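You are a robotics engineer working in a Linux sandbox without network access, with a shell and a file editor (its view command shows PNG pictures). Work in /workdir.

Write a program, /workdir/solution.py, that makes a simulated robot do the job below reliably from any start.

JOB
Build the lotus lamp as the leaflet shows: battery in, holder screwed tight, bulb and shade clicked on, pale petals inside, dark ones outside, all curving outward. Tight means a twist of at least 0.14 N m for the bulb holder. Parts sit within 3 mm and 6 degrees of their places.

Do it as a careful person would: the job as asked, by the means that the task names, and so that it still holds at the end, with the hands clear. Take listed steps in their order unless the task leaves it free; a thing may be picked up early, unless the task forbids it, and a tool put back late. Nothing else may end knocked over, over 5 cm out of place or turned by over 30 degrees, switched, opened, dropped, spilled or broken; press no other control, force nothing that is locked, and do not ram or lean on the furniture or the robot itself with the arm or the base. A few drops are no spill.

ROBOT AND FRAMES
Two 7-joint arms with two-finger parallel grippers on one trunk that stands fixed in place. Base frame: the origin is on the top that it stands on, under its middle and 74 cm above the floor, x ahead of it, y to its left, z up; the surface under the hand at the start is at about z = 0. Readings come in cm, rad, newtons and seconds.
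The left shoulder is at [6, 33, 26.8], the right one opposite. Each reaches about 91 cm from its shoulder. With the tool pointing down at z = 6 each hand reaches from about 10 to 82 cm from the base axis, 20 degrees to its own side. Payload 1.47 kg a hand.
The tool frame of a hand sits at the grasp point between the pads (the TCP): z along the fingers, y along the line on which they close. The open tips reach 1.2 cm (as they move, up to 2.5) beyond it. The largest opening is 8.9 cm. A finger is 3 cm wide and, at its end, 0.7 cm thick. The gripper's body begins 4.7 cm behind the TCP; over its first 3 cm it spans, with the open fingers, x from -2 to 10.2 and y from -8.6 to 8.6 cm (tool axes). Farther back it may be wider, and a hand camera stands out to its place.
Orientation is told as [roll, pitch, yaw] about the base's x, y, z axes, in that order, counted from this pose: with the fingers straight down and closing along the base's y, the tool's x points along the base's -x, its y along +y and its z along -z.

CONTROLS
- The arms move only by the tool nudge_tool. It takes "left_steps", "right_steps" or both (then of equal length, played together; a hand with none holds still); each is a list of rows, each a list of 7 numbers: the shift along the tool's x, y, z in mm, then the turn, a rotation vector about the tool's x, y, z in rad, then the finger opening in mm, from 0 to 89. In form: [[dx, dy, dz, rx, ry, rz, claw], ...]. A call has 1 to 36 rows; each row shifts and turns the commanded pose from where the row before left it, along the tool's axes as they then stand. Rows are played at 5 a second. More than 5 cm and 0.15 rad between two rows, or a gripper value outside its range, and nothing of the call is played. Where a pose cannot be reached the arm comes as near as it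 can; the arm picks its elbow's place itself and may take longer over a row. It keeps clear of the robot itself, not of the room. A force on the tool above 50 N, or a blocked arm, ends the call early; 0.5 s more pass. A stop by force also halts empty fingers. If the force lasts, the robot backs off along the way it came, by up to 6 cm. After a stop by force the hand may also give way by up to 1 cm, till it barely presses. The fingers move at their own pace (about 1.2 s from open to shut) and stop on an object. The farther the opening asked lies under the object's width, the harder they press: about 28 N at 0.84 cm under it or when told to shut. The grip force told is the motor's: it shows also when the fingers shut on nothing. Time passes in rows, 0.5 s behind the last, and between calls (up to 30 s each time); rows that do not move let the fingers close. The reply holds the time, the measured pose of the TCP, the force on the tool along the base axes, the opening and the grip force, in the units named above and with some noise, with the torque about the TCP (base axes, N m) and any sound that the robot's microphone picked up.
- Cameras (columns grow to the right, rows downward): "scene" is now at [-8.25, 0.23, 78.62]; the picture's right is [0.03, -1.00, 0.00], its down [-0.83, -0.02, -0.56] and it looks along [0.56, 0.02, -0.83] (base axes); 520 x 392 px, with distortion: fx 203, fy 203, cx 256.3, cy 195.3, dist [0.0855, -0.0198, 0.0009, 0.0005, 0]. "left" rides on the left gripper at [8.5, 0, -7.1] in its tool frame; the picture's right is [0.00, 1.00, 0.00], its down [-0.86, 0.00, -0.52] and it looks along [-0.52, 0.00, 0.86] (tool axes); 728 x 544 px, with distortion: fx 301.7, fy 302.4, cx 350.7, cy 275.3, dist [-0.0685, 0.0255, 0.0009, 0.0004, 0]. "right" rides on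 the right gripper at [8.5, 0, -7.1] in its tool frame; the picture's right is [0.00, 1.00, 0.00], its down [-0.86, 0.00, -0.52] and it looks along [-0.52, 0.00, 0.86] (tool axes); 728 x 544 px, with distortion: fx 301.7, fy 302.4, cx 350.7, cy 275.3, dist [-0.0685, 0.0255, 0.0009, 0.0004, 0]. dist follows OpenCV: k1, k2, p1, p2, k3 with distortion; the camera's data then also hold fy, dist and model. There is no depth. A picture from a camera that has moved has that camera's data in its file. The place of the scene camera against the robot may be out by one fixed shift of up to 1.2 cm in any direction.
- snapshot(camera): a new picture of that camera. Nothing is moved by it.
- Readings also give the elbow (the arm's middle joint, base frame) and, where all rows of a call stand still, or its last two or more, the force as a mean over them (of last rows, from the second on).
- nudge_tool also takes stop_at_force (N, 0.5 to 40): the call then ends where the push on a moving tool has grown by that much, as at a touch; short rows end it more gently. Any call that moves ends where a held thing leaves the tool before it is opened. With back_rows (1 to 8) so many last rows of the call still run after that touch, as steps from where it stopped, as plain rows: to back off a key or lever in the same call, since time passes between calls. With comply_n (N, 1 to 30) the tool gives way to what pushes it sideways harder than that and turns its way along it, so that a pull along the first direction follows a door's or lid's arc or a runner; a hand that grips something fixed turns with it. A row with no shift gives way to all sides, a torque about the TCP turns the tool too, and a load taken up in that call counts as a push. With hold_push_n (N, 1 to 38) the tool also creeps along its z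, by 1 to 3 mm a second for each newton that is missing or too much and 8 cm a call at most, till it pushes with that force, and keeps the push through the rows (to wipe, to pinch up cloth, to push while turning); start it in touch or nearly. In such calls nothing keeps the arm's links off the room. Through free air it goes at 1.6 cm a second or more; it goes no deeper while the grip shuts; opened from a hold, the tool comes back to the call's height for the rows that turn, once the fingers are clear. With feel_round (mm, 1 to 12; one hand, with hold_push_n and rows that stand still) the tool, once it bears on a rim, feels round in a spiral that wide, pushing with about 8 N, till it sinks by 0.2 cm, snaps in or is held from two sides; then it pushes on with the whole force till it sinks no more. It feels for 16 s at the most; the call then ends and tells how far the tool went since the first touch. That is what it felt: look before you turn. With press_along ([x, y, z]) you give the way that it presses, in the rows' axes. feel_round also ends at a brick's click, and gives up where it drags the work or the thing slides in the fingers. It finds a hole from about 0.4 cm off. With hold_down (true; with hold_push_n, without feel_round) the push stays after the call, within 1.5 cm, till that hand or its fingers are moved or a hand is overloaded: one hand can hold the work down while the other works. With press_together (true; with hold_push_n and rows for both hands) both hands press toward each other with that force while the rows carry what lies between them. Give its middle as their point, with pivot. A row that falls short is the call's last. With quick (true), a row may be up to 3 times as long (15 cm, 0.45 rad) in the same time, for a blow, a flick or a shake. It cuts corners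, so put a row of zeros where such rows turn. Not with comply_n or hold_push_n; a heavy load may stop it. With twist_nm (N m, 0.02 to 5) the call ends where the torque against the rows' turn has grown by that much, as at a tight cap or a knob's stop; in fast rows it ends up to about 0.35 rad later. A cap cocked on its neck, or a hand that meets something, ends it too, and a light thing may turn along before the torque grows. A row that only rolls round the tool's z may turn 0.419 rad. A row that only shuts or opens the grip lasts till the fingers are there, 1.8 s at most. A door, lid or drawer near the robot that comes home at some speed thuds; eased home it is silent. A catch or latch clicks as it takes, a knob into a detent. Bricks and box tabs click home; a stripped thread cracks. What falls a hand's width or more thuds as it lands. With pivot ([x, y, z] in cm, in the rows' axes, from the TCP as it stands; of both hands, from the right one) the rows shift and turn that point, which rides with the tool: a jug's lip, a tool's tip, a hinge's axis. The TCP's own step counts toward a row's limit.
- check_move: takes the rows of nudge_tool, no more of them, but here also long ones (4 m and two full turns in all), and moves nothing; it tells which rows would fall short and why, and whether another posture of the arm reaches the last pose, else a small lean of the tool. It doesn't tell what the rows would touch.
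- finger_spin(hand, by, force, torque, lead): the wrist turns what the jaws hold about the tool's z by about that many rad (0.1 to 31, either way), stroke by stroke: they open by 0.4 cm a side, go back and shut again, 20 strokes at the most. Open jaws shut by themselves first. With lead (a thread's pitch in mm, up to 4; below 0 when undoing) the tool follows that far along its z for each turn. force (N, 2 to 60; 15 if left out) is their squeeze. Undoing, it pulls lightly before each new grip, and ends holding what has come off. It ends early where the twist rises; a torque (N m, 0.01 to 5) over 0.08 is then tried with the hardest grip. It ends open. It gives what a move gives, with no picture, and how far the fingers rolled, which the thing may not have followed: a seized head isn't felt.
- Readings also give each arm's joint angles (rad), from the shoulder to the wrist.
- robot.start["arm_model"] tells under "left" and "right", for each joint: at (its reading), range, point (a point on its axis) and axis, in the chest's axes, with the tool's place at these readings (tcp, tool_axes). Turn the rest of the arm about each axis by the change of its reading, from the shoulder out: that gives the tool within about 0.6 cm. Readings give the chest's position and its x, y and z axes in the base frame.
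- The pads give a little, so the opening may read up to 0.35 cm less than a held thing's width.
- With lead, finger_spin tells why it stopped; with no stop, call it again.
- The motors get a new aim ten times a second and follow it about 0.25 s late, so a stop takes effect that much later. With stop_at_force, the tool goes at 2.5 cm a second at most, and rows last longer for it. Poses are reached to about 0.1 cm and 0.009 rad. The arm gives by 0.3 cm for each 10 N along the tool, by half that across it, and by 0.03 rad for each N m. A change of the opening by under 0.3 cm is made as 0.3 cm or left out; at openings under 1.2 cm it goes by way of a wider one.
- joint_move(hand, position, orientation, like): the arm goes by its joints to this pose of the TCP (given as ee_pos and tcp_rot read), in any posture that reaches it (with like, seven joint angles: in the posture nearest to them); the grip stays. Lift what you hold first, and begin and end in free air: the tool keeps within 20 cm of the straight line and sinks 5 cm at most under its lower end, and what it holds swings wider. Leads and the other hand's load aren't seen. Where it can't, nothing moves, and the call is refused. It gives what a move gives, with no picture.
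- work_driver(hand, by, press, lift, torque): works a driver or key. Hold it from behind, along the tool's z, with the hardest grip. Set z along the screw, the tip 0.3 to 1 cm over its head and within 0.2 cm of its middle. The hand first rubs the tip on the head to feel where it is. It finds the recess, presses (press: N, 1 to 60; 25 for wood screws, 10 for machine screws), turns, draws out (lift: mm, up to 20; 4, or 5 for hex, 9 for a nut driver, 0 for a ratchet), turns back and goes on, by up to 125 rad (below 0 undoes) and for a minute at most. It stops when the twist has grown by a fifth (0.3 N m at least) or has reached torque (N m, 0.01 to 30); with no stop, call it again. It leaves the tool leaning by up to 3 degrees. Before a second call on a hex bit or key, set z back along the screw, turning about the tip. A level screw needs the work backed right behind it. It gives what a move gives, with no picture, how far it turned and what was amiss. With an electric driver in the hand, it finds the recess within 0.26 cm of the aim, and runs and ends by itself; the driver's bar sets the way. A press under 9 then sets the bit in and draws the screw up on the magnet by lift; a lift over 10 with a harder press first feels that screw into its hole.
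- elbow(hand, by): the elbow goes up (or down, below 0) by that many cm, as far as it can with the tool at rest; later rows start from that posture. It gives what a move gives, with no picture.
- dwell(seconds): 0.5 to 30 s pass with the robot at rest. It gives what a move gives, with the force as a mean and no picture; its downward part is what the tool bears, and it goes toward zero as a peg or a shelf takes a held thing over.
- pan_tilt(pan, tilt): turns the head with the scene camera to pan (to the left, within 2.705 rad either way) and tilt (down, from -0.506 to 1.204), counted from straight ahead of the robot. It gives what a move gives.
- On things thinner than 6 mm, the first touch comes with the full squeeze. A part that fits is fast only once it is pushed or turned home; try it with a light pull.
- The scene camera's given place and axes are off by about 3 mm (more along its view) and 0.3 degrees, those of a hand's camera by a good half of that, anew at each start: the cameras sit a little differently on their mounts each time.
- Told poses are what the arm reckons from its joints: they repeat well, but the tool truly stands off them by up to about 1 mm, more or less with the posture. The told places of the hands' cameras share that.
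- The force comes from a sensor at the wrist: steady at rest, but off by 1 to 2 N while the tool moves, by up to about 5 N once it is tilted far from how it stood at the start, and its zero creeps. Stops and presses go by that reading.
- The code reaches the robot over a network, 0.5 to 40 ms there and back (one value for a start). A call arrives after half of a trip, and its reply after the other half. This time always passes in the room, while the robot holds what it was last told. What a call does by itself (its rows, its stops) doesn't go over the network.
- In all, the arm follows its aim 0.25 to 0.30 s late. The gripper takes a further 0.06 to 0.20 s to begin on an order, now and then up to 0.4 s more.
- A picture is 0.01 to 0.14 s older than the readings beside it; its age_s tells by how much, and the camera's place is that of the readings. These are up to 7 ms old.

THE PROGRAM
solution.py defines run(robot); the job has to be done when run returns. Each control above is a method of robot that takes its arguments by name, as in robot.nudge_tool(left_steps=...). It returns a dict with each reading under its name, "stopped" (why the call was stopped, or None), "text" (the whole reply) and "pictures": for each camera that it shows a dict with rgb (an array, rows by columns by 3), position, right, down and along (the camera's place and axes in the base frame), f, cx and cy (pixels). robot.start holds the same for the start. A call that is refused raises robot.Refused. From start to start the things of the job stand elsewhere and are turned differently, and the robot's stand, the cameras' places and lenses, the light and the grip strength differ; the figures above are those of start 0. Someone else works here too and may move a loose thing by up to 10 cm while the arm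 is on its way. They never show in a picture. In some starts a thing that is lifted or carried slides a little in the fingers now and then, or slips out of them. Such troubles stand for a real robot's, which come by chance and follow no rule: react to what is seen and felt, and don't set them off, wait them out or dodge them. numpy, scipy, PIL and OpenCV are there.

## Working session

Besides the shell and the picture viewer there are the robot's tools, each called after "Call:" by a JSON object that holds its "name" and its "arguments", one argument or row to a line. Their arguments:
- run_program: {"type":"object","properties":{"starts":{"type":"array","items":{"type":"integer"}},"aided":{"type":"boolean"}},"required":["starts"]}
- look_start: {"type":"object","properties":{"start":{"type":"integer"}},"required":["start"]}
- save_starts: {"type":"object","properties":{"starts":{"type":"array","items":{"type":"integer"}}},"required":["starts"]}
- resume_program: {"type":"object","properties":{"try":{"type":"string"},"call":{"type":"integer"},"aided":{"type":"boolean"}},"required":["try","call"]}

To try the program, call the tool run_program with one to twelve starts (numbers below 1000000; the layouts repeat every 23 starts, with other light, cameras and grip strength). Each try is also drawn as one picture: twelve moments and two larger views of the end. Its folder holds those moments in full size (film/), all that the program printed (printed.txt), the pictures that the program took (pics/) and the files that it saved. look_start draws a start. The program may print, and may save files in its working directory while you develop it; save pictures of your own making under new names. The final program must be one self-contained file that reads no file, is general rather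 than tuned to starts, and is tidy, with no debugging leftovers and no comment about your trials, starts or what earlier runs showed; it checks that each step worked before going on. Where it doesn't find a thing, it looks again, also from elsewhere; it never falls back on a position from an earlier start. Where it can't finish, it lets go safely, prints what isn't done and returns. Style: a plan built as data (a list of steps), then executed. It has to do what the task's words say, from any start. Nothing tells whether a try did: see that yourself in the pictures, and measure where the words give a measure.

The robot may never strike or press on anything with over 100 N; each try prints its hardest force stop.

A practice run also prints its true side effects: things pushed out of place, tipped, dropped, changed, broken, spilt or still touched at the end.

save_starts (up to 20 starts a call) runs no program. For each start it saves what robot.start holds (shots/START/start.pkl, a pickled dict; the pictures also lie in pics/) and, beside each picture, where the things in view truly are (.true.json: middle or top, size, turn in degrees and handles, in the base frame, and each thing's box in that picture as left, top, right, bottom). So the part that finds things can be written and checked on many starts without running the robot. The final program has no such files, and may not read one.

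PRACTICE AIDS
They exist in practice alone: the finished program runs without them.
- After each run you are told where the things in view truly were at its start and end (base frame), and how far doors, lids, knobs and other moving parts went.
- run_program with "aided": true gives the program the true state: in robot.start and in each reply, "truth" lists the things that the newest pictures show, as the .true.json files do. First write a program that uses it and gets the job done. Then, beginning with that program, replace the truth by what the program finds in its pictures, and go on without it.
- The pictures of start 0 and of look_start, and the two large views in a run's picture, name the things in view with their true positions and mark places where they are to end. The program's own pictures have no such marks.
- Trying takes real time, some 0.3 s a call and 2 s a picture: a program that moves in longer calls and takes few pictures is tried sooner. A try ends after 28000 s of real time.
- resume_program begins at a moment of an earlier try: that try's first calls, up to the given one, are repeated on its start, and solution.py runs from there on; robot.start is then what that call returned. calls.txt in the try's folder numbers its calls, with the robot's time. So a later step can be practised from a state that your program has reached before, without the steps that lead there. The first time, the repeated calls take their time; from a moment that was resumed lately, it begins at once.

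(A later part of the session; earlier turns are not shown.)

View /workdir/v/a.png

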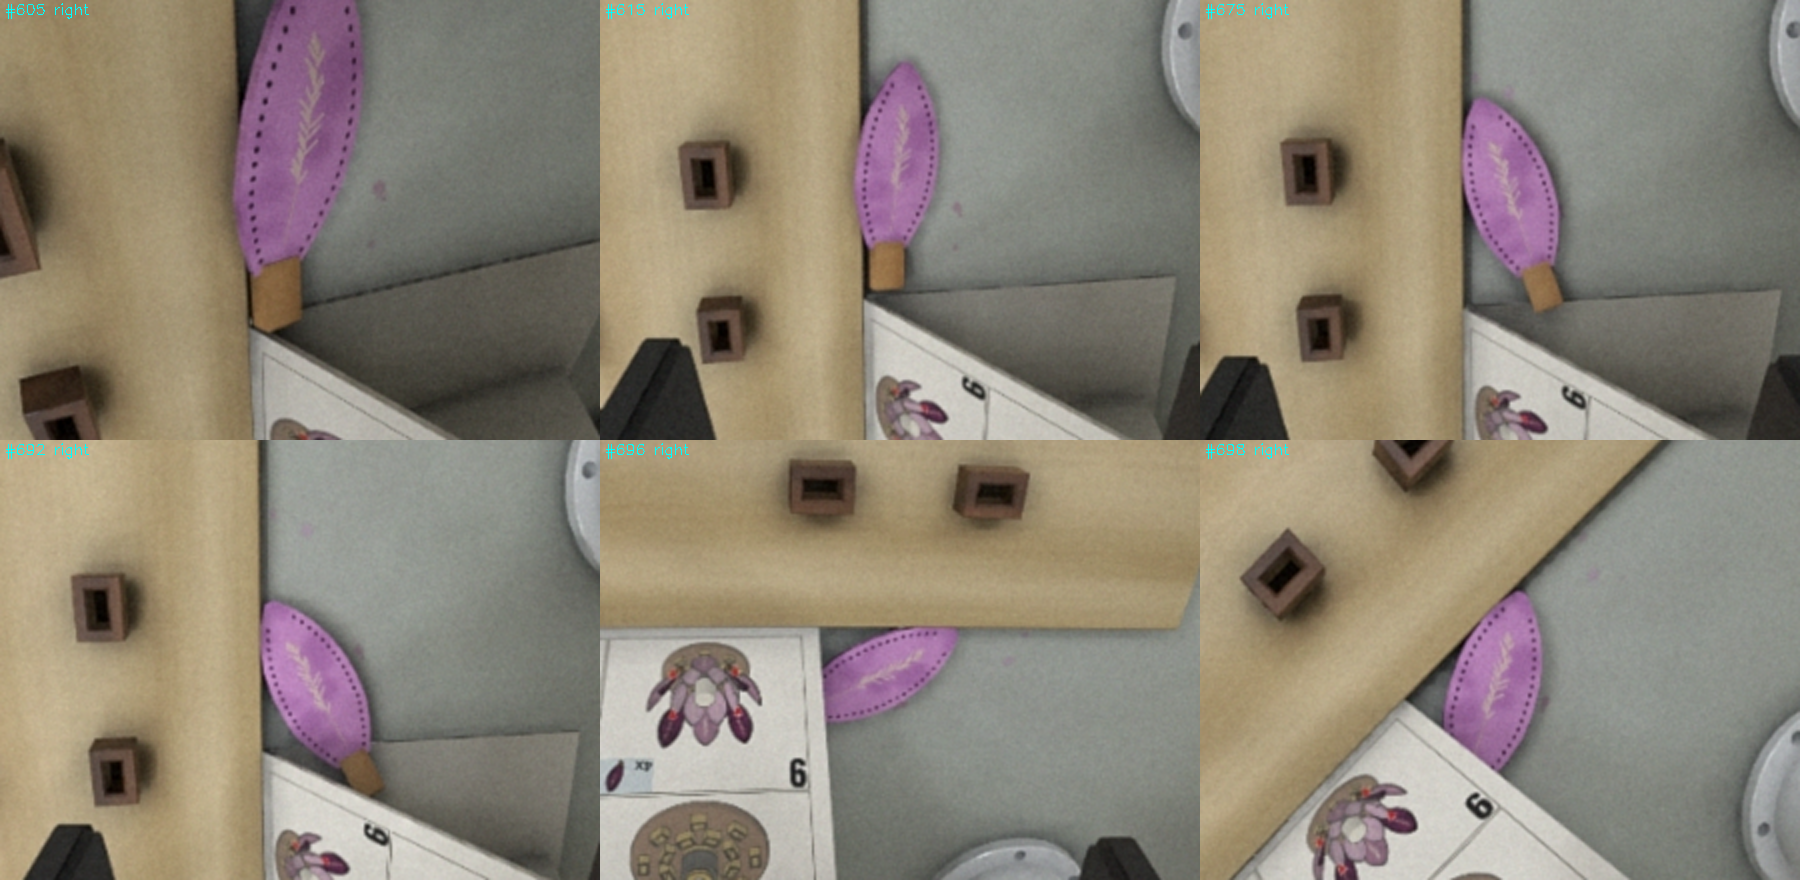

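```bash
cd /workdir; cat src/35_base.py | head -60; cat src/40_kinds.py
```

```text
# ---------------------------------------------------------------------------- the lamp's base

SOCKET_TOP, CUP_TOP, BOARD_TOP = 4.68, 5.18, 0.88
SOCKETS = {PALE: [turn(EZ, (k - 2) * np.pi / 4) @ shift(0, 4.62, SOCKET_TOP) for k in range(8)],
           DARK: [turn(EZ, (k - 1.5) * np.pi / 4) @ shift(0, 7.45, SOCKET_TOP) for k in range(8)]}
STANDS = [shift(x, side * y, 2.8) @ turn(EZ, np.pi / 2)
          for side in (-1, 1) for x in (-8.2, 0, 8.2) for y in (20, 28, 36) if x >= 0 or y < 36]


class Rims:
    """The bright rims of the sockets, in the frame of the lamp's base: origin under its middle, x as the robot's."""

    def __init__(self):
        spots, outward = [], []
        for (width, depth), sink, sign in (((2.3, 1.48), 0.1, 1), ((1.64, 0.84), 0.25, -1)):
            for side in (-1, 1):
                spots += [(s * width / 2, side * depth / 2, -sink) for s in (-0.7, -0.25, 0.25, 0.7)]
                spots += [(side * width / 2, s * depth / 2, -sink) for s in (-0.4, 0.4)]
                outward += [sign * side * EY] * 4 + [sign * side * EX] * 2
        sockets = SOCKETS[PALE] + SOCKETS[DARK]
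        self.spots = np.concatenate([carry(socket, spots) for socket in sockets])
        self.outward = np.concatenate([outward @ socket[:3, :3].T for socket in sockets])
        self.middle = SOCKET_TOP * EZ

    def edges(self, view, _, pose):
        pixels, ahead, out = view.project(carry(pose, [self.spots, self.spots + 0.1 * np.cross(self.outward, EZ),
                                                       self.spots + 0.05 * self.outward]))
        normals = unit(ahead - pixels) @ [[0, 1], [-1, 0]]
        normals *= np.sign(np.sum(normals * (out - pixels), 1, keepdims=True))
        keep = (sample(view.free, pixels) > 0) & (view.colours(pixels)[:, 0] < 0.2)
        return self.spots[keep], pixels[keep], normals[keep], None


RIMS = Rims()


def lattice(*ranges):
    return np.stack(np.meshgrid(*[np.linspace(*span) for span in ranges], indexing='ij'), -1).reshape(-1, len(ranges))


def base_points():
    """Points on the lamp's base and its sockets."""
    disc = lattice((-9.3, 9.3, 32), (-9.3, 9.3, 32), (2.55, 2.55, 1))
    disc = [disc[np.hypot(disc[:, 0], disc[:, 1]) < 9], [9.25 * heading(a) + 2.45 * EZ for a in np.arange(0, 6.28, 0.05)]]
    sockets = [carry(pose, lattice((-1.15, 1.15, 5), (-0.74, 0.74, 3), (-1, 0, 2))) for pose in sum(SOCKETS.values(), [])]
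    return np.concatenate(disc + sockets + [[1.9 * heading(a) + CUP_TOP * EZ for a in np.arange(0, 6.28, 0.3)]])


def fixture_points():
    """Points on the stands, the leaflet and the window sill, in the board's frame: the one that the base has at first."""
    stands = [carry(pose, lattice((-1.38, 1.38, 6), (-1.02, 1.02, 5), (0, 0, 1))) for pose in STANDS]
    ring = [1.2 * heading(a) + (14.4, 21.5, 1.8) for a in np.arange(0, 6.28, 0.3)]
    leaflet = [lattice((-15.2 - 0.577 * z, 0, 1), (-21, 21, 57 if z < 8 else 29), (z, 0, 1))
               for z in np.r_[0:8:0.7, 8.7:27:1.5]]
    sill = lattice((1, 45, 23), (-58, -52.5, 3), (21, 31, 5))
    return np.concatenate(stands + [ring, sill] + leaflet)


def floor_height(points):
    """The height of the board or the table under points in the board's frame; beyond the table there is room below it."""
# ---------------------------------------------------------------------------- parts and grasps

@dataclass(eq=False)
class Kind:
    """A kind of part and the ways to hold it."""
    name: str
    shape: Shape
    squeeze: float            # how far under the part's width the fingers are sent
    tips: np.ndarray          # where the fingertips are in the end grasp, the one that the part is fitted with
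    width: float              # the part's width there
    sides: list               # other grasps: middle of the pads, closing axis (None: any), width, merit

    is_petal = property(lambda self: isinstance(self.shape, Petal))
    count = property(lambda self: 8 if self.is_petal else 1)

    def end_grasps(self, lean=0.0):
        """Tool poses in the part's frame. The tool may lean, in the plane of its pads."""
        centre = self.tips @ shift(z=-1.5 - (0 if self.is_petal else 1.2 * abs(lean)))
        return [centre @ turn(EZ, roll) @ turn(EY, lean) @ shift(z=1.5 - tip_reach(self.width))
                for roll in np.arange(0, 6.2, np.pi if self.is_petal else np.pi / 6)]


def round_kind(name, shape, squeeze, tips, width, sides):
    sides = [(z * EZ, None, across, merit) for z, across, merit in sides] + [(shape.middle, EZ, 2 * shape.middle[2], -0.8)]
    return Kind(name, shape, squeeze, aim(-EZ, EX, tips * EZ), width, sides)


def petal_kind(name, shape):
    pinch, tip = (shape.section(share)[:3, 3] for share in (0.66, 1))
    sides = [(z * EZ, EX, 1.6, merit) for z, merit in ((0.4, 0.25), (-0.1, 0.1), (-0.6, -0.3))] + [(0.4 * EZ, EY, 0.8, 0.0)]
    sides += [(shape.section(share)[:3, 3], EX, 2 * shape.half_width, merit)
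              for share, merit in ((0.22, -0.3), (0.33, 0.0), (0.43, 0.0), (0.6, -0.2))]
    sides += [(shape.section(share)[:3, 3], shape.section(share)[:3, 1], 0.55, 0.1) for share in (0.2, 0.4)]
    return Kind(name, shape, 0.42, aim(pinch - tip, EX, pinch), 0.55, sides)


BATTERY_KIND = round_kind('battery', BATTERY, 0.7, 1.9, 3.0, [(0.0, 3.0, 0), (1.7, 3.0, -0.6)])
HOLDER_KIND = round_kind('holder', HOLDER, 0.8, 1.6, 4.8, [(-0.2, 4.8, 0), (1.5, 4.8, -0.6)])
BULB_KIND = round_kind('bulb', BULB, 0.5, 1.9, 2.0, [(0.05, 1.6, 0), (2.6, 2.0, -0.6), (3.8, 2.0, -0.6)])
SHADE_KIND = round_kind('shade', SHADE, 0.6, 4.0, 4.5, [(z, 4.5, -0.6 * (z > 2)) for z in (0.4, 1.2, 1.9, 3.2, 4.3, 5.4)])
PALE_KIND, DARK_KIND = petal_kind('pale petal', PALE), petal_kind('dark petal', DARK)
KINDS = [BATTERY_KIND, HOLDER_KIND, BULB_KIND, SHADE_KIND, PALE_KIND, DARK_KIND]


@dataclass(eq=False)
class Thing:
    """A part, where it was last seen, and how well the pictures bore that out."""
    kind: Kind
    pose: np.ndarray
    support: float = 1.0

    points = property(lambda self: carry(self.pose, self.kind.shape.skin))
    middle = property(lambda self: carry(self.pose, self.kind.shape.middle))


@dataclass(eq=False)
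class Grasp:
    """A tool pose on a part, and the part's pose in the tool frame there."""
    pose: np.ndarray
    hold: np.ndarray
    width: float
    by_end: bool
    opening: float = 0.0
    merit: float = 0.0


@functools.lru_cache(None)
def hand_points(width):
    return np.concatenate([lattice(*[(a, b, int((b - a) / (0.6 if high[2] > -2 else 1.5)) + 2) for a, b in zip(low, high)])
                           for low, high in hand_boxes(width)])


def second_grasps(kind, grasp):
    """The end grasps that stay clear of a hand which has this grasp on the part, across its length."""
    points = hand_points(round(grasp.width, 1))
    points = points[np.linalg.norm(points - (grasp.hold @ kind.tips)[:3, 3], axis=1) < 12]
    boxes = np.r_[hand_boxes(kind.width), hand_boxes(kind.width + 1.6)]
    ends = kind.end_grasps() if abs(grasp.hold[1, 2]) < 0.8 else []
    return (end for end in ends if box_gaps(boxes, carry(inverse(grasp.hold @ end), points)).min() > 0.1)


@functools.lru_cache(500)
def leads_on(kind, grasp):
    """Whether a part in this grasp can be fitted, at once or by the other hand."""
    return grasp.by_end or next(second_grasps(kind, grasp), None) is not None


def headroom(tips, width, opening, floor):
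    """How far the fingertips, in this frame, are above the floor on their way from the opening to the width."""
    corners = carry(tips, [(x, side * y / 2, 0) for x in (-1.4, 0, 1.4) for side in (-1, 1) for y in (width, opening + 1.4)])
    return (corners[:, 2] - floor(corners)).min()


TILTS = (0, 0.3, -0.3, 0.6, -0.6)


def closings(pose, axis):
    """Lines on which the fingers may close about a part, each with its cost."""
    if axis is None:
        across = unit(np.cross(pose[:3, 2], EZ))
        return [(spin(angle * pose[:3, 2]) @ across, 0.0) for angle in (0, 0.4, -0.4)]
    exact = pose[:3, :3] @ axis
    level = unit(exact * (1, 1, 0))
    lines = [(exact, 0.0)] + [(unit(exact + share * (level - exact)), 0.7 * share * abs(exact[2]))
                              for share in (0.25, 0.5, 1) if 0.08 / share < abs(exact[2]) < 0.6 / share]
    return lines + [(spin(yaw * EZ) @ lines[-1][0], lines[-1][1] + 0.35) for yaw in (0.25, -0.25)]


def grasp_poses(thing, floor):
    """Ways to take the thing as it lies, whatever is around it: the fingertips' frame, the width, and the merit."""
    kind, pose = thing.kind, thing.pose
    upright = pose[2, 2] > (0.8 if kind.is_petal else 0.87)
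    if upright:
        for lean in (0, 0.35, -0.35) if kind.is_petal else (0, 0.3, -0.3, 0.55, -0.55):
            ends = kind.end_grasps(lean)
            for end in ends[:len(ends) // 2]:
                yield pose @ end @ shift(z=tip_reach(kind.width)), kind.width, 1.0 - 1.5 * abs(lean), True
        if not kind.is_petal:
            return
    if pose[2, 2] < -0.87 and not kind.is_petal:
        for roll, lean in itertools.product(np.arange(0, 3, np.pi / 6), (0, 0.3, -0.3)):
            yield pose @ turn(EZ, roll) @ turn(EY, lean) @ shift(z=1.3), kind.width, 1.0 - 1.5 * abs(lean), False
        return
    edges = carry(pose, kind.shape.marks)
    for spot, axis, usual, merit in kind.sides:
        for (closing, cost), tilt in itertools.product(closings(pose, axis), (0.85, -0.85) if upright else TILTS):
            along = spin(tilt * closing) @ unit(closing[2] * closing - EZ)
            if along[2] > -0.62:
                continue
            axes = aim(along, np.cross(closing, along), carry(pose, spot))
            local = carry(inverse(axes), edges)
            beyond = np.maximum(np.abs(local[:, 0]), local[:, 2]) - 1.5
            local, widest = local[beyond < 0], np.ptp(local[beyond < 0.35, 1])
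            low, high = local[:, 1].min(), local[:, 1].max()
            if not -0.6 < high - low - usual < 0.4 or widest > high - low + 0.25:
                continue
            contact = max(local[np.abs(local[:, 1] - y) < 0.1, 2].mean() for y in (low, high))
            tips = axes @ shift(0, (low + high) / 2, contact)
            deepest = min(1.2, (headroom(tips, high - low, high - low + 1.1, floor) - 0.1) / -along[2])
            for bite in [bite for bite, need in ((deepest, 0.15), (0.4, 0.65)) if deepest > need]:
                yield (tips @ shift(z=bite), high - low,
                       merit - cost + min(bite, 0.8, 3 * bite - 0.7) - 1.2 * (1 + along[2]) - 0.15 * abs(tilt), False)


def rank_grasps(thing, obstacles, floor):
    """The grasps that have room, best first."""
    own, grasps = thing.points, []
    near = obstacles[np.linalg.norm(obstacles - thing.middle, axis=1) < 22]
    for tips, width, merit, by_end in grasp_poses(thing, floor):
        pose = tips @ shift(z=-tip_reach(width))
        shut, back = hand_boxes(width), inverse(pose)
        if not by_end and box_gaps(shut, carry(back, own)).min() < -0.12:
            continue
        local = carry(back, near)
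        local = local[(local[:, 2] < 3.3) & (np.abs(local[:, 1]) < width / 2 + 2.8 + 4 * (local[:, 2] < -1.2))
                      & (np.abs(local[:, 0]) < np.where(local[:, 2] < -3.9, 11.2, 2.3))]
        for flip in (np.eye(4), turn(EZ, np.pi)):
            gaps = []
            for margin in (0.7, 0.4):
                wide = hand_boxes(width + 2 * margin)
                swept = np.stack([np.minimum(shut[:, 0], wide[:, 0]), np.maximum(shut[:, 1], wide[:, 1])], 1)
                swept[:, 0, 2] = -40
                gaps.append((min(margin, box_gaps(swept, carry(flip, local)).min(initial=9)), margin))
                if gaps[-1][0] > 0.4:
                    break
            gap, margin = max(gaps)
            if gap > 0:
                hold = flip @ back @ thing.pose
                in_sight = 0.1 * np.clip(carry(hold, thing.kind.shape.middle)[0], -1, 1)
                grasps.append(Grasp(pose @ flip, hold, width, by_end, width + 2 * margin, merit + 1.6 * gap + in_sight))
    return sorted(grasps, key=lambda grasp: -grasp.merit)
```

```bash
cd /workdir; cat src/10_arms.py
```

```text
# ---------------------------------------------------------------------------- arms

FULL_OPEN = 8.9
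CAMERA = frame(np.c_[EY, unit([-0.8567, 0, -0.5156]), unit([-0.5156, 0, 0.8567])], (8.5, 0, -7.1))


def tip_reach(width):
    """How far the fingertips stand beyond the TCP at this opening."""
    return np.sqrt(5.5 ** 2 - (width / 2 - 0.9) ** 2) - 3.0


def hand_balls(width):
    """Balls (x, y, z, radius) round the hand and wrist, in the tool frame."""
    tip, half = tip_reach(width), width / 2
    balls = [(0, 0, -7.8, 4.4), (0, 0, -12, 4.8), (0, 0, -18, 5.0), (0, 0, -24, 6.5),
             (8.7, 0, -7.6, 3.2), (5.5, 0, -11, 2.5)]
    for side in (-1, 1):
        balls += [(0, side * (half + 0.5), tip - 1.2, 1.9), (0, side * (half + 1.2), tip - 3.6, 2.0),
                  (0, side * (half + 2.3), tip - 6.0, 1.9), (0, side * 3.6, -6.8, 2.6)]
    return np.array(balls, float)


class Chain:
    """Kinematics of one arm, for many postures at a time."""

    def __init__(self, model, chest):
        self.at = np.array(model['at'])
        self.low, self.high = np.array(model['range']).T + [[0.1], [-0.1]]
        self.low[0] = 0.1                     # below this the shoulder's housing sweeps the leaflet
        self.low[3] = 0.55                    # short of the stretched elbow
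        self.points = carry(chest, model['point'])
        self.axes = unit(model['axis']) @ chest[:3, :3].T
        self.tool = chest @ frame(spin(unspin(np.array(model['tool_axes']).T)), model['tcp'])
        self.cross = np.array([np.cross(np.eye(3), axis) for axis in self.axes])

    def forward(self, q):
        """Tool poses, joint points and joint axes."""
        angle = (q - self.at)[..., None, None]
        turns = np.eye(3) + np.sin(angle) * self.cross + (1 - np.cos(angle)) * (self.cross @ self.cross)
        points, axes = np.empty((2, len(q), 7, 3))
        rot, offset = np.broadcast_to(np.eye(3), (len(q), 3, 3)), 0.0
        for i in range(7):
            points[:, i], axes[:, i] = rot @ self.points[i] + offset, rot @ self.axes[i]
            rot = rot @ turns[:, i]
            offset = points[:, i] - rot @ self.points[i]
        tools = np.tile(np.eye(4), (len(q), 1, 1))
        tools[:, :3, :3], tools[:, :3, 3] = rot @ self.tool[:3, :3], rot @ self.tool[:3, 3] + offset
        return tools, points, axes

    def solve(self, goals, seeds, rounds=36, settle=True):
        """Postures near the seeds that reach the goals, and which of them do.

        With settle the spare freedom is used to keep off the joints' ends.
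        """
        q, weight = np.array(seeds, float), np.ones(np.shape(seeds))
        lowest = weight * (self.low + 0.4)
        lowest[:, 0] = np.clip(q[:, 0], self.low[0] + 0.1, lowest[:, 0])
        for k in range(rounds + 1):
            tools, points, axes = self.forward(q)
            error = np.c_[(goals[..., :3, 3] - tools[:, :3, 3]) / 25,
                          unspin(goals[..., :3, :3] @ tools[:, :3, :3].transpose(0, 2, 1))]
            if k == rounds:
                break
            jac = np.concatenate([np.cross(axes, tools[:, None, :3, 3] - points) / 25, axes], 2)
            pull = np.zeros_like(q)
            if settle and k < rounds - 6:
                pull = 0.5 * (np.clip(q, lowest, self.high - 0.4) - q)
            weighted = jac * weight[..., None]
            rest = error - np.einsum('nij,ni->nj', jac, pull)
            normal = jac.transpose(0, 2, 1) @ weighted + 3e-4 * np.eye(6)
            step = pull + (weighted @ np.linalg.solve(normal, rest[..., None]))[..., 0]
            q += step * np.minimum(1, 0.4 / (np.abs(step).max(1, keepdims=True) + 1e-9))
            if settle:
                q[:, 6] = (q[:, 6] + np.pi) % (2 * np.pi) - np.pi
                held = np.clip(q[:, :6], self.low[:6], self.high[:6])
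                weight[:, :6] = np.where(held == q[:, :6], 1.0, 0.03)
                q[:, :6] = held
        inside = ((q > self.low - 0.05) & (q < self.high + 0.05)).all(1)
        return q, inside & (np.abs(error).max(1) < 2e-3)

    def strain(self, q):
        """How awkward the postures are."""
        near_end = np.clip(q, self.low + 0.35, self.high - 0.35) - q
        straight_wrist = np.maximum(0, 0.4 - np.abs(q[..., 5]))
        return (20 * (near_end ** 2).sum(-1) + 12 * straight_wrist ** 2 + 0.15 * q[..., 4] ** 2
                + 0.15 * q[..., 2] ** 2 + 0.15 * q[..., 1] ** 2)


class Arm:
    """One arm: its readings, its moves and what it holds."""

    SEEDS = np.array([[q1, 0.2, 0.4 - q1, 1.8, q5, q6, 0.0]
                      for q1 in (0.5, 1.4) for q5, q6 in ((0, 1.2), (1.3, 1.2), (-1.3, 1.2), (0, -0.6))]
                     + [[0.2, -0.5, -0.6, 2.8, -0.5, 0.7, 0.0], [2.6, -1.5, -1.6, 1.2, -1.0, 1.5, 0.0]])
    SLOWNESS = np.array([1, 1, 1, 1, 0.7, 0.7, 0.4])

    def __init__(self, body, name):
        self.body, self.name = body, name
        self.side = 1 if name == 'left' else -1
        start = body.robot.start
        chest = frame(np.array(start['chest axes']).T, start['chest position'])
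        self.chain = Chain(start['arm_model'][name], chest)
        self.offset, self.mount = np.zeros(3), np.eye(4)      # by how much the told tool and camera are off
        self.target = self.pose
        self.opening = min(FULL_OPEN, self.width)
        self.held, self.grasp = None, None                    # the part's pose is given in the tool frame

    def reading(self, key):
        return np.array(self.body.reply[f'{self.name}_{key}'], float)

    pose = property(lambda self: tool_pose(self.reading('ee_pos') + self.offset, *self.reading('tcp_rot')))
    joints = property(lambda self: self.reading('joint angles'))
    width = property(lambda self: float(self.reading('gripper_width')))
    force = property(lambda self: self.reading('wrist_force'))
    torque = property(lambda self: self.reading('wrist_torque'))
    grip_force = property(lambda self: float(self.reading('gripper_force')))
    holds = property(lambda self: self.width > self.opening + 0.12 and self.grip_force > 2.5)
    other = property(lambda self: self.body.arms['right' if self.name == 'left' else 'left'])

    def balls(self, q, hand=True):
        """Centres and radii of balls round the arm, and round its hand and load, in each posture."""
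        tools, points, axes = self.chain.forward(q)
        shoulder, upper, elbow, wrist = (points[:, i] for i in (1, 2, 3, 4))
        back = axes[:, 4] * np.sum(axes[:, 4] * (elbow - wrist), 1, keepdims=True)
        up, inward = unit(upper - shoulder), -self.side * axes[:, 1]
        bulge = [shoulder + 6 * inward + k * up for k in (0, 3, 6, 9, 12, 15)]
        centres = np.stack(bulge + [shoulder + 14 * up, shoulder + 20 * up, elbow + 4 * axes[:, 3], elbow - 4 * axes[:, 3]]
                           + [wrist + back * s for s in (0.8, 0.55, 0.28, 0)], 1)
        radii = np.array([5.9] * 6 + [6.5, 7.0, 9.0, 9.0, 7.0, 6.5, 7.5, 8.0])
        local = hand_balls(max(self.width, self.opening))
        if not hand:
            local = local[2:4]
        elif self.held:
            load = self.held.points[::6]
            local = np.r_[local, np.c_[load, np.full(len(load), 0.5)]]
        placed = local[:, :3] @ tools[:, :3, :3].transpose(0, 2, 1) + tools[:, None, :3, 3]
        return np.concatenate([centres, placed], 1), np.r_[radii, local[:, 3]]

    def room(self, q, hand=True, other=True):
        """The least gap to the room, the things and the other arm, in each posture."""
        centres, radii = self.balls(q, hand)
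        gap = (centres - self.body.corner).min(-1)
        gap = np.minimum(gap, self.body.obstacles.query(centres, distance_upper_bound=15)[0])
        if other:
            theirs, their_radii = self.other.balls(self.other.joints[None])
            between = np.linalg.norm(centres[:, :, None] - theirs[0], axis=-1) - their_radii
            gap = np.minimum(gap, between.min(-1))
        return (gap - radii).min(1)

    def may_reach(self, pose):
        """A quick test that rules out the poses that are too far away."""
        return np.linalg.norm(carry(pose, -26 * EZ) - self.chain.points[1]) < 70.5

    def postures(self, goals, other=False):
        """For each goal the postures that reach it with the arm in the clear, and their costs."""
        seeds = np.r_[self.joints[None], self.SEEDS]
        q = np.tile(seeds, (len(goals), 1))
        wanted = np.repeat(np.array(goals), len(seeds), 0)
        tools, _, axes = self.chain.forward(q)
        along = np.sum(axes[:, 6] * tools[:, :3, 2], 1)
        mix = tools[:, :3, :3].transpose(0, 2, 1) @ wanted[:, :3, :3]
        q[:, 6] += along * np.arctan2(mix[:, 1, 0] - mix[:, 0, 1], mix[:, 0, 0] + mix[:, 1, 1])
        q, reached = self.chain.solve(wanted, q)
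        cost = np.full(len(q), np.inf)
        if reached.any():
            room = self.room(q[reached], hand=False, other=other)
            cost[reached] = np.where(room > 1, self.chain.strain(q[reached]) + 0.3 * np.maximum(0, 3 - room), np.inf)
        return q.reshape(len(goals), -1, 7), cost.reshape(len(goals), -1)

    def follow(self, q, poses):
        """The postures in which straight moves through the poses would leave the arm; None if it can't."""
        path, last = [q], self.chain.forward(q[None])[0][0]
        for pose in poses:
            distance, angle = apart(last, pose)
            count = int(max(distance / 3, angle / 0.15)) + 1
            for k in range(count):
                q, reached = self.chain.solve(blend(last, pose, (k + 1) / count), path[-1][None], 3, settle=False)
                if not reached[0] or np.abs(q[0] - path[-1]).max() > 0.45:
                    return None
                path.append(q[0])
            last = pose

    def clear(self, path):
        """Whether the postures keep a margin, which may shrink to what there is at the two ends."""
        room = self.room(path)
        tools = self.chain.forward(path)[0][:, :3, 3]
        need = np.full(len(path), 2.0)
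        for end in (0, -1):
            need = np.minimum(need, room[end] - 0.3 + 0.15 * np.linalg.norm(tools - tools[end], axis=1))
        return (room >= need).all()

    def swing_clear(self, a, b):
        path = np.linspace(a, b, int(np.abs(b - a).max() / 0.07) + 3)
        tools = self.chain.forward(path)[0][:, :3, 3]
        strays = np.linalg.norm(tools - np.linspace(tools[0], tools[-1], len(tools)), axis=1).max()
        return strays < 18 and tools[:, 2].min() > tools[[0, -1], 2].min() - 4.5 and self.clear(path)

    def route(self, goal):
        """Postures to swing through on the way to the goal posture."""
        start = self.joints
        if self.swing_clear(start, goal):
            return [goal]
        mids = np.array([start + share * (goal - start) for share in (0.5, 0.2, 0.8, 0, 1)])
        tools = self.chain.forward(mids)[0]
        offsets = [(0, 0, 7), (0, 0, 14), (-4, 10, 8), (-6, 22, 12), (6, 8, 10)]
        wanted = np.array([shift(x, self.side * y, z) @ tool for x, y, z in offsets for tool in tools])
        vias, reached = self.chain.solve(wanted, np.tile(mids, (len(offsets), 1)), 14, settle=False)
        rests = [[0.5, -0.3, -0.4, 2.0, 0, 1.4, q7] for q7 in (start[6], goal[6])]
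        vias = np.r_[vias[reached], rests]
        vias = vias[self.room(vias) > 2]
        first = [via for via in vias if self.swing_clear(start, via)]
        last = [via for via in vias if self.swing_clear(via, goal)]
        for a, b in sorted(itertools.product(first, last), key=lambda pair: np.abs(pair[0] - pair[1]).sum())[:80]:
            if np.array_equal(a, b):
                return [a, goal]
            if self.swing_clear(a, b):
                return [a, b, goal]
        return None

    def swing(self, q, pose=None):
        """Goes by the joints to this posture; where the robot finds no way, in shorter legs, the shortest of them straight."""
        pose = self.chain.forward(q[None])[0][0] if pose is None else pose
        angles = Rotation.from_matrix(pose[:3, :3] @ FINGERS_DOWN).as_euler('xyz')
        try:
            stopped = self.body.call('joint_move', hand=self.name, position=(pose[:3, 3] - self.offset).tolist(),
                                     orientation=angles.tolist(), like=q.tolist())['stopped']
        except Refusal:
            distance, angle = apart(self.pose, pose)
            if distance < 6 and angle < 0.5:
                self.slide(pose, must=True, stop_at_force=8)
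            else:
                self.swing((self.joints + q) / 2)
                self.swing(q, pose)
            return
        self.target = pose
        if stopped or apart(self.pose, pose)[0] > 1:
            self.target = self.pose
            raise Trouble(f'the {self.name} arm was stopped on its way: {stopped}')

    def way(self, goal, then=()):
        """Postures to swing through to the goal, none if the straight line will do; None if there is no way.

        The last posture also serves the straight moves that are to follow.
        """
        def serves(q):
            path = self.follow(q, then)
            return path is not None and self.room(path, hand=False, other=False).min() > 0.7

        distance, angle = apart(self.pose, goal)
        if distance < 25 and angle < 1.2:
            path = self.follow(self.joints, [goal])
            if path is not None and self.chain.strain(path[-1]) < 3 and self.clear(path) and serves(path[-1]):
                return []
        (q,), (cost,) = self.postures([goal], other=True)
        cost = cost + 0.4 * np.abs(q - self.joints) @ self.SLOWNESS
        routes = (self.route(q[i]) for i in np.argsort(cost)[:min(5, np.isfinite(cost).sum())] if serves(q[i]))
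        return next(filter(None, routes), None)

    def travel(self, path, opening=None):
        """Goes through free air to the first pose of the path, ready for the rest; whether there was a way."""
        route = self.way(path[0], path[1:])
        if route is None:
            return False
        for q in route:
            self.swing(q, path[0] if q is route[-1] else None)
        if not route or opening not in (None, self.opening):
            self.slide(path[0], opening=opening, must=True)
        return True

    def choose(self, paths, extra=0.0, tries=4, opening=None):
        """Travels to the handiest of these paths and returns its number; None if there is no way to any."""
        q, cost = self.postures([path[0] for path in paths])
        cost = (cost + 0.4 * np.abs(q - self.joints) @ self.SLOWNESS).min(1) + extra
        order = np.argsort(cost)[:min(tries, np.isfinite(cost).sum())]
        return next((i for i in order if self.travel(paths[i], opening)), None)

    def rest(self):
        """Gets out of the other arm's way."""
        if self.side * self.pose[1, 3] < 30 or self.pose[2, 3] < 24:
            self.choose([[tool_pose((40, 38 * self.side, 28), yaw=yaw)] for yaw in np.arange(0.4, 6, 0.8)], tries=8)

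    def watch(self, eye, spot, azimuths=np.arange(0, 6.2, np.pi / 4)):
        """Takes a picture of the spot from the eye, clear above the fingers; None if the arm can't get there."""
        paths = [[aim(np.subtract(spot, eye), heading(azimuth), eye) @ turn(EX, -0.2) @ inverse(CAMERA)]
                 for azimuth in azimuths]
        theirs, radii = self.other.balls(self.other.joints[None])
        ours = hand_balls(FULL_OPEN)
        paths = [path for path in paths if (cdist(carry(path[0], ours[:, :3]), theirs[0]) - radii - ours[:, 3:]).min() > 0.5]
        return None if not paths or self.choose(paths, opening=None if self.held else FULL_OPEN) is None else self.look()

    def rows(self, poses, step=4.0, turn_step=0.14):
        rows, last = [], self.target
        for pose in poses:
            distance, angle = apart(last, pose)
            count = max(1, int(np.ceil(max(distance / step, angle / turn_step))))
            line = [blend(last, pose, k / count) for k in range(count + 1)]
            for a, b in zip(line, line[1:]):
                move = inverse(a) @ b
                rows.append([*(10 * move[:3, 3]).tolist(), *unspin(move[:3, :3]).tolist(), 10 * self.opening])
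            last = pose
        return rows

    def play(self, rows, **options):
        """Plays the rows and returns why they were stopped, or None."""
        for first in range(0, len(rows), 36):
            stopped = self.body.call('nudge_tool', **{f'{self.name}_steps': rows[first:first + 36]}, **options)['stopped']
            if stopped:
                self.target = self.pose
                return stopped
        return None

    def slide(self, *poses, step=4.0, turn_step=0.14, opening=None, must=False, **options):
        """Moves the tool along straight lines and returns why it was stopped, or None."""
        if opening is not None:
            self.opening = float(np.clip(opening, 0, FULL_OPEN))
        rows, self.target = self.rows(poses, step, turn_step), poses[-1]
        stopped = self.play(rows, **options)
        if apart(self.pose, self.target)[0] > 1.2:
            self.target = self.pose
        if must and (stopped or apart(self.pose, poses[-1])[0] > 1.2):
            raise Trouble(f'the {self.name} hand fell short: {stopped}')
        return stopped

    def ease(self, pose, step=1.5):
        """Moves slowly to a pose in free air, where it shows whether the robot has shifted the target under a load."""
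        stopped = self.slide(pose, pose, step=step)
        distance, angle = apart(self.pose, pose)
        if distance > 0.18 or angle > 0.018:
            self.target = self.pose
        return stopped

    def feel(self, goal, force, fine=1.5, step=0.2):
        """Moves to the goal, the last stretch slowly, and returns by how much a touch left it short."""
        start, distance = self.target, max(apart(self.target, goal)[0], 1e-6)
        near = blend(goal, start, min(1.0, fine / distance))
        rows = self.rows([near], 0.5) if distance > fine else []
        self.target = near if rows else start
        rows += self.rows([goal], step)
        self.target = goal
        if not self.play(rows, stop_at_force=force):
            return 0.0
        short = (goal - self.pose)[:3, 3] @ (goal - start)[:3, 3] / distance
        self.target = blend(goal, start, short / distance)
        return short

    def grip(self, opening):
        """Sets the fingers and returns the opening that they reach."""
        self.slide(self.target, opening=opening)
        return self.width

    def bear(self, goal, force, straight=False):
        """Goes down toward the goal until it bears on something with this force, or something clicks.

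        The arm gives sideways under a load; with straight each step makes up for that.
        """
        idle, snaps = self.force[2], self.body.snaps
        if self.feel(goal, 4, 4) > 0.9 and self.force[2] - idle < 1.5:
            self.feel(goal, 4, 4)
        start = self.pose
        for _ in range(int((start - goal)[2, 3] / 0.15 + force / 2) + 2):
            if self.force[2] - idle > force or self.body.snaps > snaps or self.pose[2, 3] < goal[2, 3] + 0.12:
                break
            stray = (start - self.pose)[:3, 3] * (0.8, 0.8, 0) * straight
            target = shift(*stray - 0.15 * EZ) @ self.target
            rows, self.target = self.rows([target, target]), target
            self.play(rows)

    def feel_round(self):
        """Presses lightly downward and feels round for a hole."""
        self.play(self.rows([self.target] * 3), hold_push_n=8, feel_round=4, press_along=(-self.pose[2, :3]).tolist())
        self.target = self.pose

    def roll_room(self):
        """By how much the wrist can still turn the tool about its z axis."""
        tools, _, axes = self.chain.forward(self.joints[None])
        return self.chain.high[6] - self.joints[6] * np.sign(axes[0, 6] @ tools[0, :3, 2])

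    def check(self):
        if not self.holds:
            raise Trouble(f'the {self.held.kind.name} has slipped out of the {self.name} hand')

    def make_out(self, views):
        """Finds how the part sits in the hand; whether the views show it."""
        self.check()
        views, play = [view.within(self.pose, 0.04 if view.camera == self.name else 0.12) for view in views], (0.5, 0.15)
        seeds = [self.held] + [fit_in_hand(self.held, [view], play) for view in views if len(views) > 1]
        fit = foremost([fit_in_hand(seed, views, play) for seed in seeds], 0.04)
        if fit.support > 0.3:
            self.held = fit
        return fit.support > 0.3

    def measure(self, views):
        if not self.make_out(views):
            raise Trouble(f'the {self.held.kind.name} in the {self.name} hand is not to be made out')

    def steady(self, view, least):
        """Whether the hand's own view shows, with at least this support, that the part hasn't slid in the fingers."""
        self.check()
        near, far = (fit_in_hand(self.held, [view.within(self.pose, 0.04)], play) for play in ((0.1, 0.02), (0.4, 0.1)))
        slid = apart(far.pose, self.held.pose)[0] > 0.4 and far.support > near.support + 0.08
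        self.held = near
        return not slid and max(near.support, far.support) > least

    def look(self):
        """A picture of the hand's camera, without what the two hands hide."""
        view = View(self.body.robot.snapshot(camera=self.name)['pictures'][self.name], self.offset, self.mount)
        for arm in (self, self.other):
            if np.linalg.norm(arm.pose[:3, 3] - view.place) < 30:
                view.add_hand(arm.pose, arm.width, arm is self)
        view.camera = self.name
        view.balance(self.body.wood)
        return view


class Body:
    """The robot: its latest reply, its two arms, and the points and the corner of the room that they keep clear of."""

    def __init__(self, robot):
        self.robot, self.reply, self.snaps = robot, robot.start, 0
        self.obstacles, self.corner, self.wood = None, None, np.zeros((0, 3))
        self.arms = {name: Arm(self, name) for name in ('left', 'right')}

    def call(self, control, **arguments):
        try:
            self.reply = getattr(self.robot, control)(**arguments)
        except self.robot.Refused as refusal:
            raise Refusal(f'{control} was refused: {refusal}') from refusal
        self.snaps += 'snap' in str(self.reply.get('heard'))
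        return self.reply
```

```bash
cd /workdir/runs; awk '/dark petal in socket 3/{p=1} p' 045_start240/log.txt | grep -v -E "best_of" | sed -E 's/ q\[[^]]*\]//g; s/ T-?[0-9.]+ / /' | grep -E "RES|hold_push|stop" | cut -c1-230 | head -90
```

```text
RES ==== dark petal in socket 3 t1178.9 n764 cpu113
RES pick left dark petal [53.61 29.81  2.66] w5.3/6.7 at[-0.    0.41  5.41] tilt0.06 m1.52 endFalse
RES   pick s0.84 fill0.87 d[-0.03 -0.11  0.05] r[-1. -1.  0.] err[-0.32 -0.6  -0.49] dtilt-1 dyaw-0
RES   pick s0.77 fill0.88 d[-0.04 -0.01 -0.3 ] r[1. 0. 1.] err[-0.44 -0.64 -1.11] dtilt40 dyaw-180
RES   pick s0.80 fill0.89 d[ 0.05 -0.01  0.04] r[ 0. -0. -0.] err[-0.27 -0.61 -0.44] dtilt-1 dyaw-0
RES   pick s0.69 fill0.89 d[-0.06 -0.02 -0.25] r[5. 0. 2.] err[-0.41 -0.66 -1.02] dtilt44 dyaw180
#771 t1188.3 nudge L [55.08, 30.64, 3.56] [-0.073, 0.023, -2.518] F[0.9, 0.3, -0.1] w6.66 g0.0 {'stop_at_force': 4} 
RES   feel short0.00 F[ 0.9  0.3 -0.1]
RES   squeeze True w5.24/5.32 g10.4
#773 t1191.6 nudge L [55.03, 30.68, 5.5] [-0.073, 0.021, -2.518] F[1.0, 0.3, -0.2] w5.24 g10.0 {'stop_at_force': 7} 
RES hand_over
RES   hand_over.make_out 1v s0.77 foot[0.09 0.13 0.07] r[-1.  0. -1.] err[ 0.23 -0.69 -0.26] dtilt0 dyaw0
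RES   measure.make_out 1v s0.77 foot[-0.03  0.01 -0.02] r[ 0. -0. -0.] err[ 0.23 -0.69 -0.16] dtilt-1 dyaw0
RES   measure.make_out 1v s0.64 foot[ 0.13  0.45 -0.44] r[-1. -1.  3.] err[ 0.25 -0.33  0.23] dtilt-1 dyaw-3
RES   measure.make_out 2v s0.53 foot[ 0.11 -0.01 -0.41] r[-2. -0. -2.] err[ 0.33 -0.38  0.19] dtilt-1 dyaw3
RES   measure.make_out 2v s0.53 foot[ 0.15 -0.02 -0.39] r[-2. -0. -2.] err[ 0.33 -0.38  0.19] dtilt-1 dyaw3
RES   measure.make_out 2v s0.53 foot[ 0.   -0.46 -0.04] r[-1.  0. -5.] err[ 0.34 -0.35  0.22] dtilt-1 dyaw3
#781 t1203.5 nudge R [44.73, 17.55, 24.07] [-0.77, 0.026, -3.079] F[-0.3, 1.1, 0.2] w2.18 g0.1 {'stop_at_force': 4} 
RES   feel short0.00 F[-0.3  1.1  0.2]
RES   squeeze True w0.51/0.55 g26.9
RES   measure.make_out 1v s0.69 foot[-0.04  0.44  0.1 ] r[ 0.  1. -1.] err[ 0.2  -0.55 -0.11] dtilt0 dyaw1
RES   measure.make_out 1v s0.76 foot[0.13 0.01 0.05] r[ 0.  1. -1.] err[ 0.34 -0.27  0.22] dtilt0 dyaw1
RES   measure.make_out 2v s0.61 foot[ 0.05 -0.01  0.11] r[ 0.  1. -1.] err[ 0.3  -0.23  0.17] dtilt0 dyaw1
RES   measure.make_out 2v s0.61 foot[ 0.08 -0.45  0.03] r[ 0. -0. -0.] err[ 0.3  -0.22  0.16] dtilt0 dyaw1
RES   measure.make_out 2v s0.60 foot[-0.08 -0.02  0.06] r[ 0. -0. -0.] err[ 0.3  -0.23  0.17] dtilt0 dyaw1
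RES bring n788
RES   look_ahead.steady 1v s0.21 foot[ 0.01 -0.13 -0.01] r[ 0.  0. -0.] err[-0.62  0.14  0.76] dtilt-2 dyaw1
RES   look_ahead.steady 1v s0.71 foot[-0.56 -0.26 -0.14] r[ 1. -2. -1.] err[-0.32  0.24  0.88] dtilt-1 dyaw2
RES base moved [ 0.52  0.01 -0.  ] [0. 0. 0.] 
RES show ()
RES   measure.make_out 1v s0.69 foot[-0.55 -0.17 -0.13] r[ 1. -2.  0.] err[-0.02  0.39  0.86] dtilt-2 dyaw1
RES   measure.make_out 1v s0.66 foot[-0.31 -0.12  0.16] r[ 2. -3.  4.] err[-0.17  0.65  0.49] dtilt-0 dyaw-2
RES   measure.make_out 2v s0.52 foot[-0.39 -0.18  0.06] r[1. 0. 2.] err[0.05 0.28 0.67] dtilt-3 dyaw-1
RES   measure.make_out 2v s0.53 foot[ 0.16 -0.01  0.2 ] r[-0.  2.  2.] err[0.06 0.27 0.67] dtilt-3 dyaw-1
RES   measure.make_out 2v s0.53 foot[-0.1  -0.07 -0.06] r[-2.  3. -2.] err[0.06 0.26 0.63] dtilt-3 dyaw-1
RES   look_ahead.steady 1v s0.64 foot[-0.06 -0.02 -0.01] r[ 0. -0. -0.] err[-0.12  0.19  0.7 ] dtilt-3 dyaw-1
RES   look_ahead.steady 1v s0.71 foot[-0.18 -0.06  0.02] r[ 1. -1. -1.] err[-0.14  0.17  0.67] dtilt-2 dyaw1
RES base moved [ 0.1   0.04 -0.  ] [0. 0. 0.] 
RES   look_ahead.steady 1v s0.40 foot[-0.02 -0.02 -0.  ] r[ 0. -0.  0.] err[-0.14  0.23  0.71] dtilt-3 dyaw-1
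RES   look_ahead.steady 1v s0.47 foot[-0.2  -0.11  0.02] r[ 0. -2.  0.] err[-0.16  0.15  0.7 ] dtilt-1 dyaw-0
RES base moved [ 0.06 -0.09 -0.  ] [-0.  0.  0.] 
#803 t1232.1 nudge R [39.12, 12.58, 17.14] [-0.176, -0.019, 0.394] F[0.0, 1.5, 1.3] w0.44 g26.3 {'stop_at_force': 4} stopped in row 4 (right hand): the force on the tool changed by as much as was asked; the commanded pose now lies
RES   feel short2.87 F[0.  1.5 1.3]
#804 t1233.3 nudge R [39.11, 12.48, 17.15] [-0.176, -0.019, 0.394] F[0.0, 1.5, 1.3] w0.44 g25.7 {'stop_at_force': 4} stopped in row 4 (right hand): the force on the tool changed by as much as was asked; the commanded pose now lies
RES   feel short2.88 F[0.  1.5 1.3]
RES   bear [-0.06  0.17  2.79] F[-1.8  1.7  6.7]
RES feel_round
#808 t1253.0 nudge R [38.76, 12.49, 16.88] [-0.183, -0.03, 0.467] F[2.1, 1.3, 6.3] w0.48 g25.5 {'hold_push_n': 8, 'feel_round': 4, 'press_along': [0.015999317342071405, 0.1790066581292916, 0.9837177634819708]} the right tool went 
RES !!!! Misfit the dark petal does not go in 
RES look_for_base
RES base moved [0. 0. 0.] [0. 0. 0.] same
RES base moved [-0.58 -0.6   0.  ] [-0. -0. -0.] 
RES show ()
RES   measure.make_out 1v s0.72 foot[-0.34 -0.21 -0.09] r[ 1. -1. -2.] err[-0.31  0.37  0.94] dtilt-1 dyaw3
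RES   measure.make_out 1v s0.84 foot[-0.27 -0.94  1.28] r[ 3. -1.  0.] err[-0.33 -0.43 -0.34] dtilt1 dyaw0
RES   measure.make_out 2v s0.59 foot[-0.49 -0.29  0.34] r[ 2. -1. -3.] err[-0.24  0.25  0.51] dtilt-0 dyaw4
RES   measure.make_out 2v s0.59 foot[-0.16 -0.08  0.43] r[ 0. -1. -1.] err[-0.23  0.26  0.51] dtilt-0 dyaw4
RES   measure.make_out 2v s0.52 foot[-0.07  0.43 -0.31] r[-1. -0. -1.] err[-0.34 -0.06 -0.07] dtilt0 dyaw2
RES bring n820
RES   look_ahead.steady 1v s0.62 foot[-0.04 -0.04 -0.02] r[ 0. -0.  0.] err[-0.21  0.15  0.58] dtilt0 dyaw4
RES   look_ahead.steady 1v s0.68 foot[ 0.03  0.06 -0.06] r[-1.  1.  2.] err[-0.13  0.19  0.62] dtilt1 dyaw2
RES base moved [0.54 0.6  0.  ] [-0. -0.  0.] 
RES   look_ahead.steady 1v s0.51 foot[ 0.02 -0.04 -0.01] r[0. 0. 0.] err[-0.27  0.13  0.58] dtilt0 dyaw4
RES   look_ahead.steady 1v s0.57 foot[ 0.08 -0.03 -0.04] r[0. 1. 2.] err[-0.2   0.16  0.61] dtilt1 dyaw2
RES base moved [ 0.02 -0.01  0.  ] [-0.  0.  0.] 
#828 t1284.2 nudge R [39.09, 12.43, 17.48] [-0.138, -0.002, 0.343] F[-0.2, 1.2, 0.6] w0.41 g26.2 {'stop_at_force': 4} stopped in row 3 (right hand): the force on the tool changed by as much as was asked; the commanded pose now lie
RES   feel short2.80 F[-0.2  1.2  0.6]
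#829 t1285.4 nudge R [39.09, 12.41, 17.48] [-0.138, -0.003, 0.343] F[-0.1, 1.2, 0.5] w0.41 g25.8 {'stop_at_force': 4} stopped in row 3 (right hand): the force on the tool changed by as much as was asked; the commanded pose now lie
RES   feel short2.80 F[-0.1  1.2  0.5]
RES   bear [0.   0.   2.77] F[-1.1  1.8  5. ]
RES feel_round
#832 t1304.1 nudge R [39.07, 12.88, 17.17] [-0.141, 0.012, 0.409] F[-4.6, 0.3, 9.4] w0.48 g26.2 {'hold_push_n': 8, 'feel_round': 4, 'press_along': [0.004999979166692706, 0.13954137035893738, 0.9902036185384714]} the right tool wen
RES !!!! Misfit the dark petal does not go in 
RES look_for_base
RES base moved [-0.52  0.06 -0.  ] [ 0. -0. -0.] 
RES show ()
RES   measure.make_out 1v s0.77 foot[0.31 0.2  0.1 ] r[-0.  2.  1.] err[-0.08  0.34  0.51] dtilt-0 dyaw2
RES   measure.make_out 1v s0.87 foot[ 0.01 -0.82  0.67] r[0. 2. 4.] err[ 0.2  -0.69  0.07] dtilt-1 dyaw-1
RES   measure.make_out 2v s0.62 foot[0.28 0.15 0.02] r[0. 1. 1.] err[-0.1   0.35  0.59] dtilt-1 dyaw3
RES   measure.make_out 2v s0.62 foot[-0.03 -0.04 -0.08] r[ 0. -0. -0.] err[-0.1   0.35  0.58] dtilt-1 dyaw3
RES   measure.make_out 2v s0.58 foot[-0.06 -0.05  0.08] r[-1.  0. -0.] err[ 0.25 -0.83  0.02] dtilt-1 dyaw-0
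RES bring n842
RES   look_ahead.steady 1v s0.61 foot[ 0.03 -0.08 -0.01] r[-0.  0. -0.] err[-0.2   0.16  0.62] dtilt-0 dyaw4
RES   look_ahead.steady 1v s0.67 foot[ 0.09 -0.04 -0.02] r[-1.  1.  1.] err[-0.15  0.15  0.64] dtilt1 dyaw2
RES base moved [ 0.44 -0.    0.  ] [ 0.  0. -0.] 
RES   look_ahead.steady 1v s0.53 foot[-0.   -0.02 -0.01] r[ 0. -0.  0.] err[-0.23  0.14  0.59] dtilt0 dyaw3
RES   look_ahead.steady 1v s0.56 foot[ 0.06 -0.01 -0.04] r[0. 1. 1.] err[-0.19  0.16  0.62] dtilt0 dyaw2
RES base moved [ 0.13 -0.04 -0.  ] [-0.  0.  0.] 
#850 t1329.1 nudge R [39.0, 12.31, 17.46] [-0.141, -0.033, 0.356] F[0.3, 1.2, 0.5] w0.41 g26.0 {'stop_at_force': 4} stopped in row 3 (right hand): the force on the tool changed by as much as was asked; the commanded pose now lies 
RES   feel short2.80 F[0.3 1.2 0.5]
```

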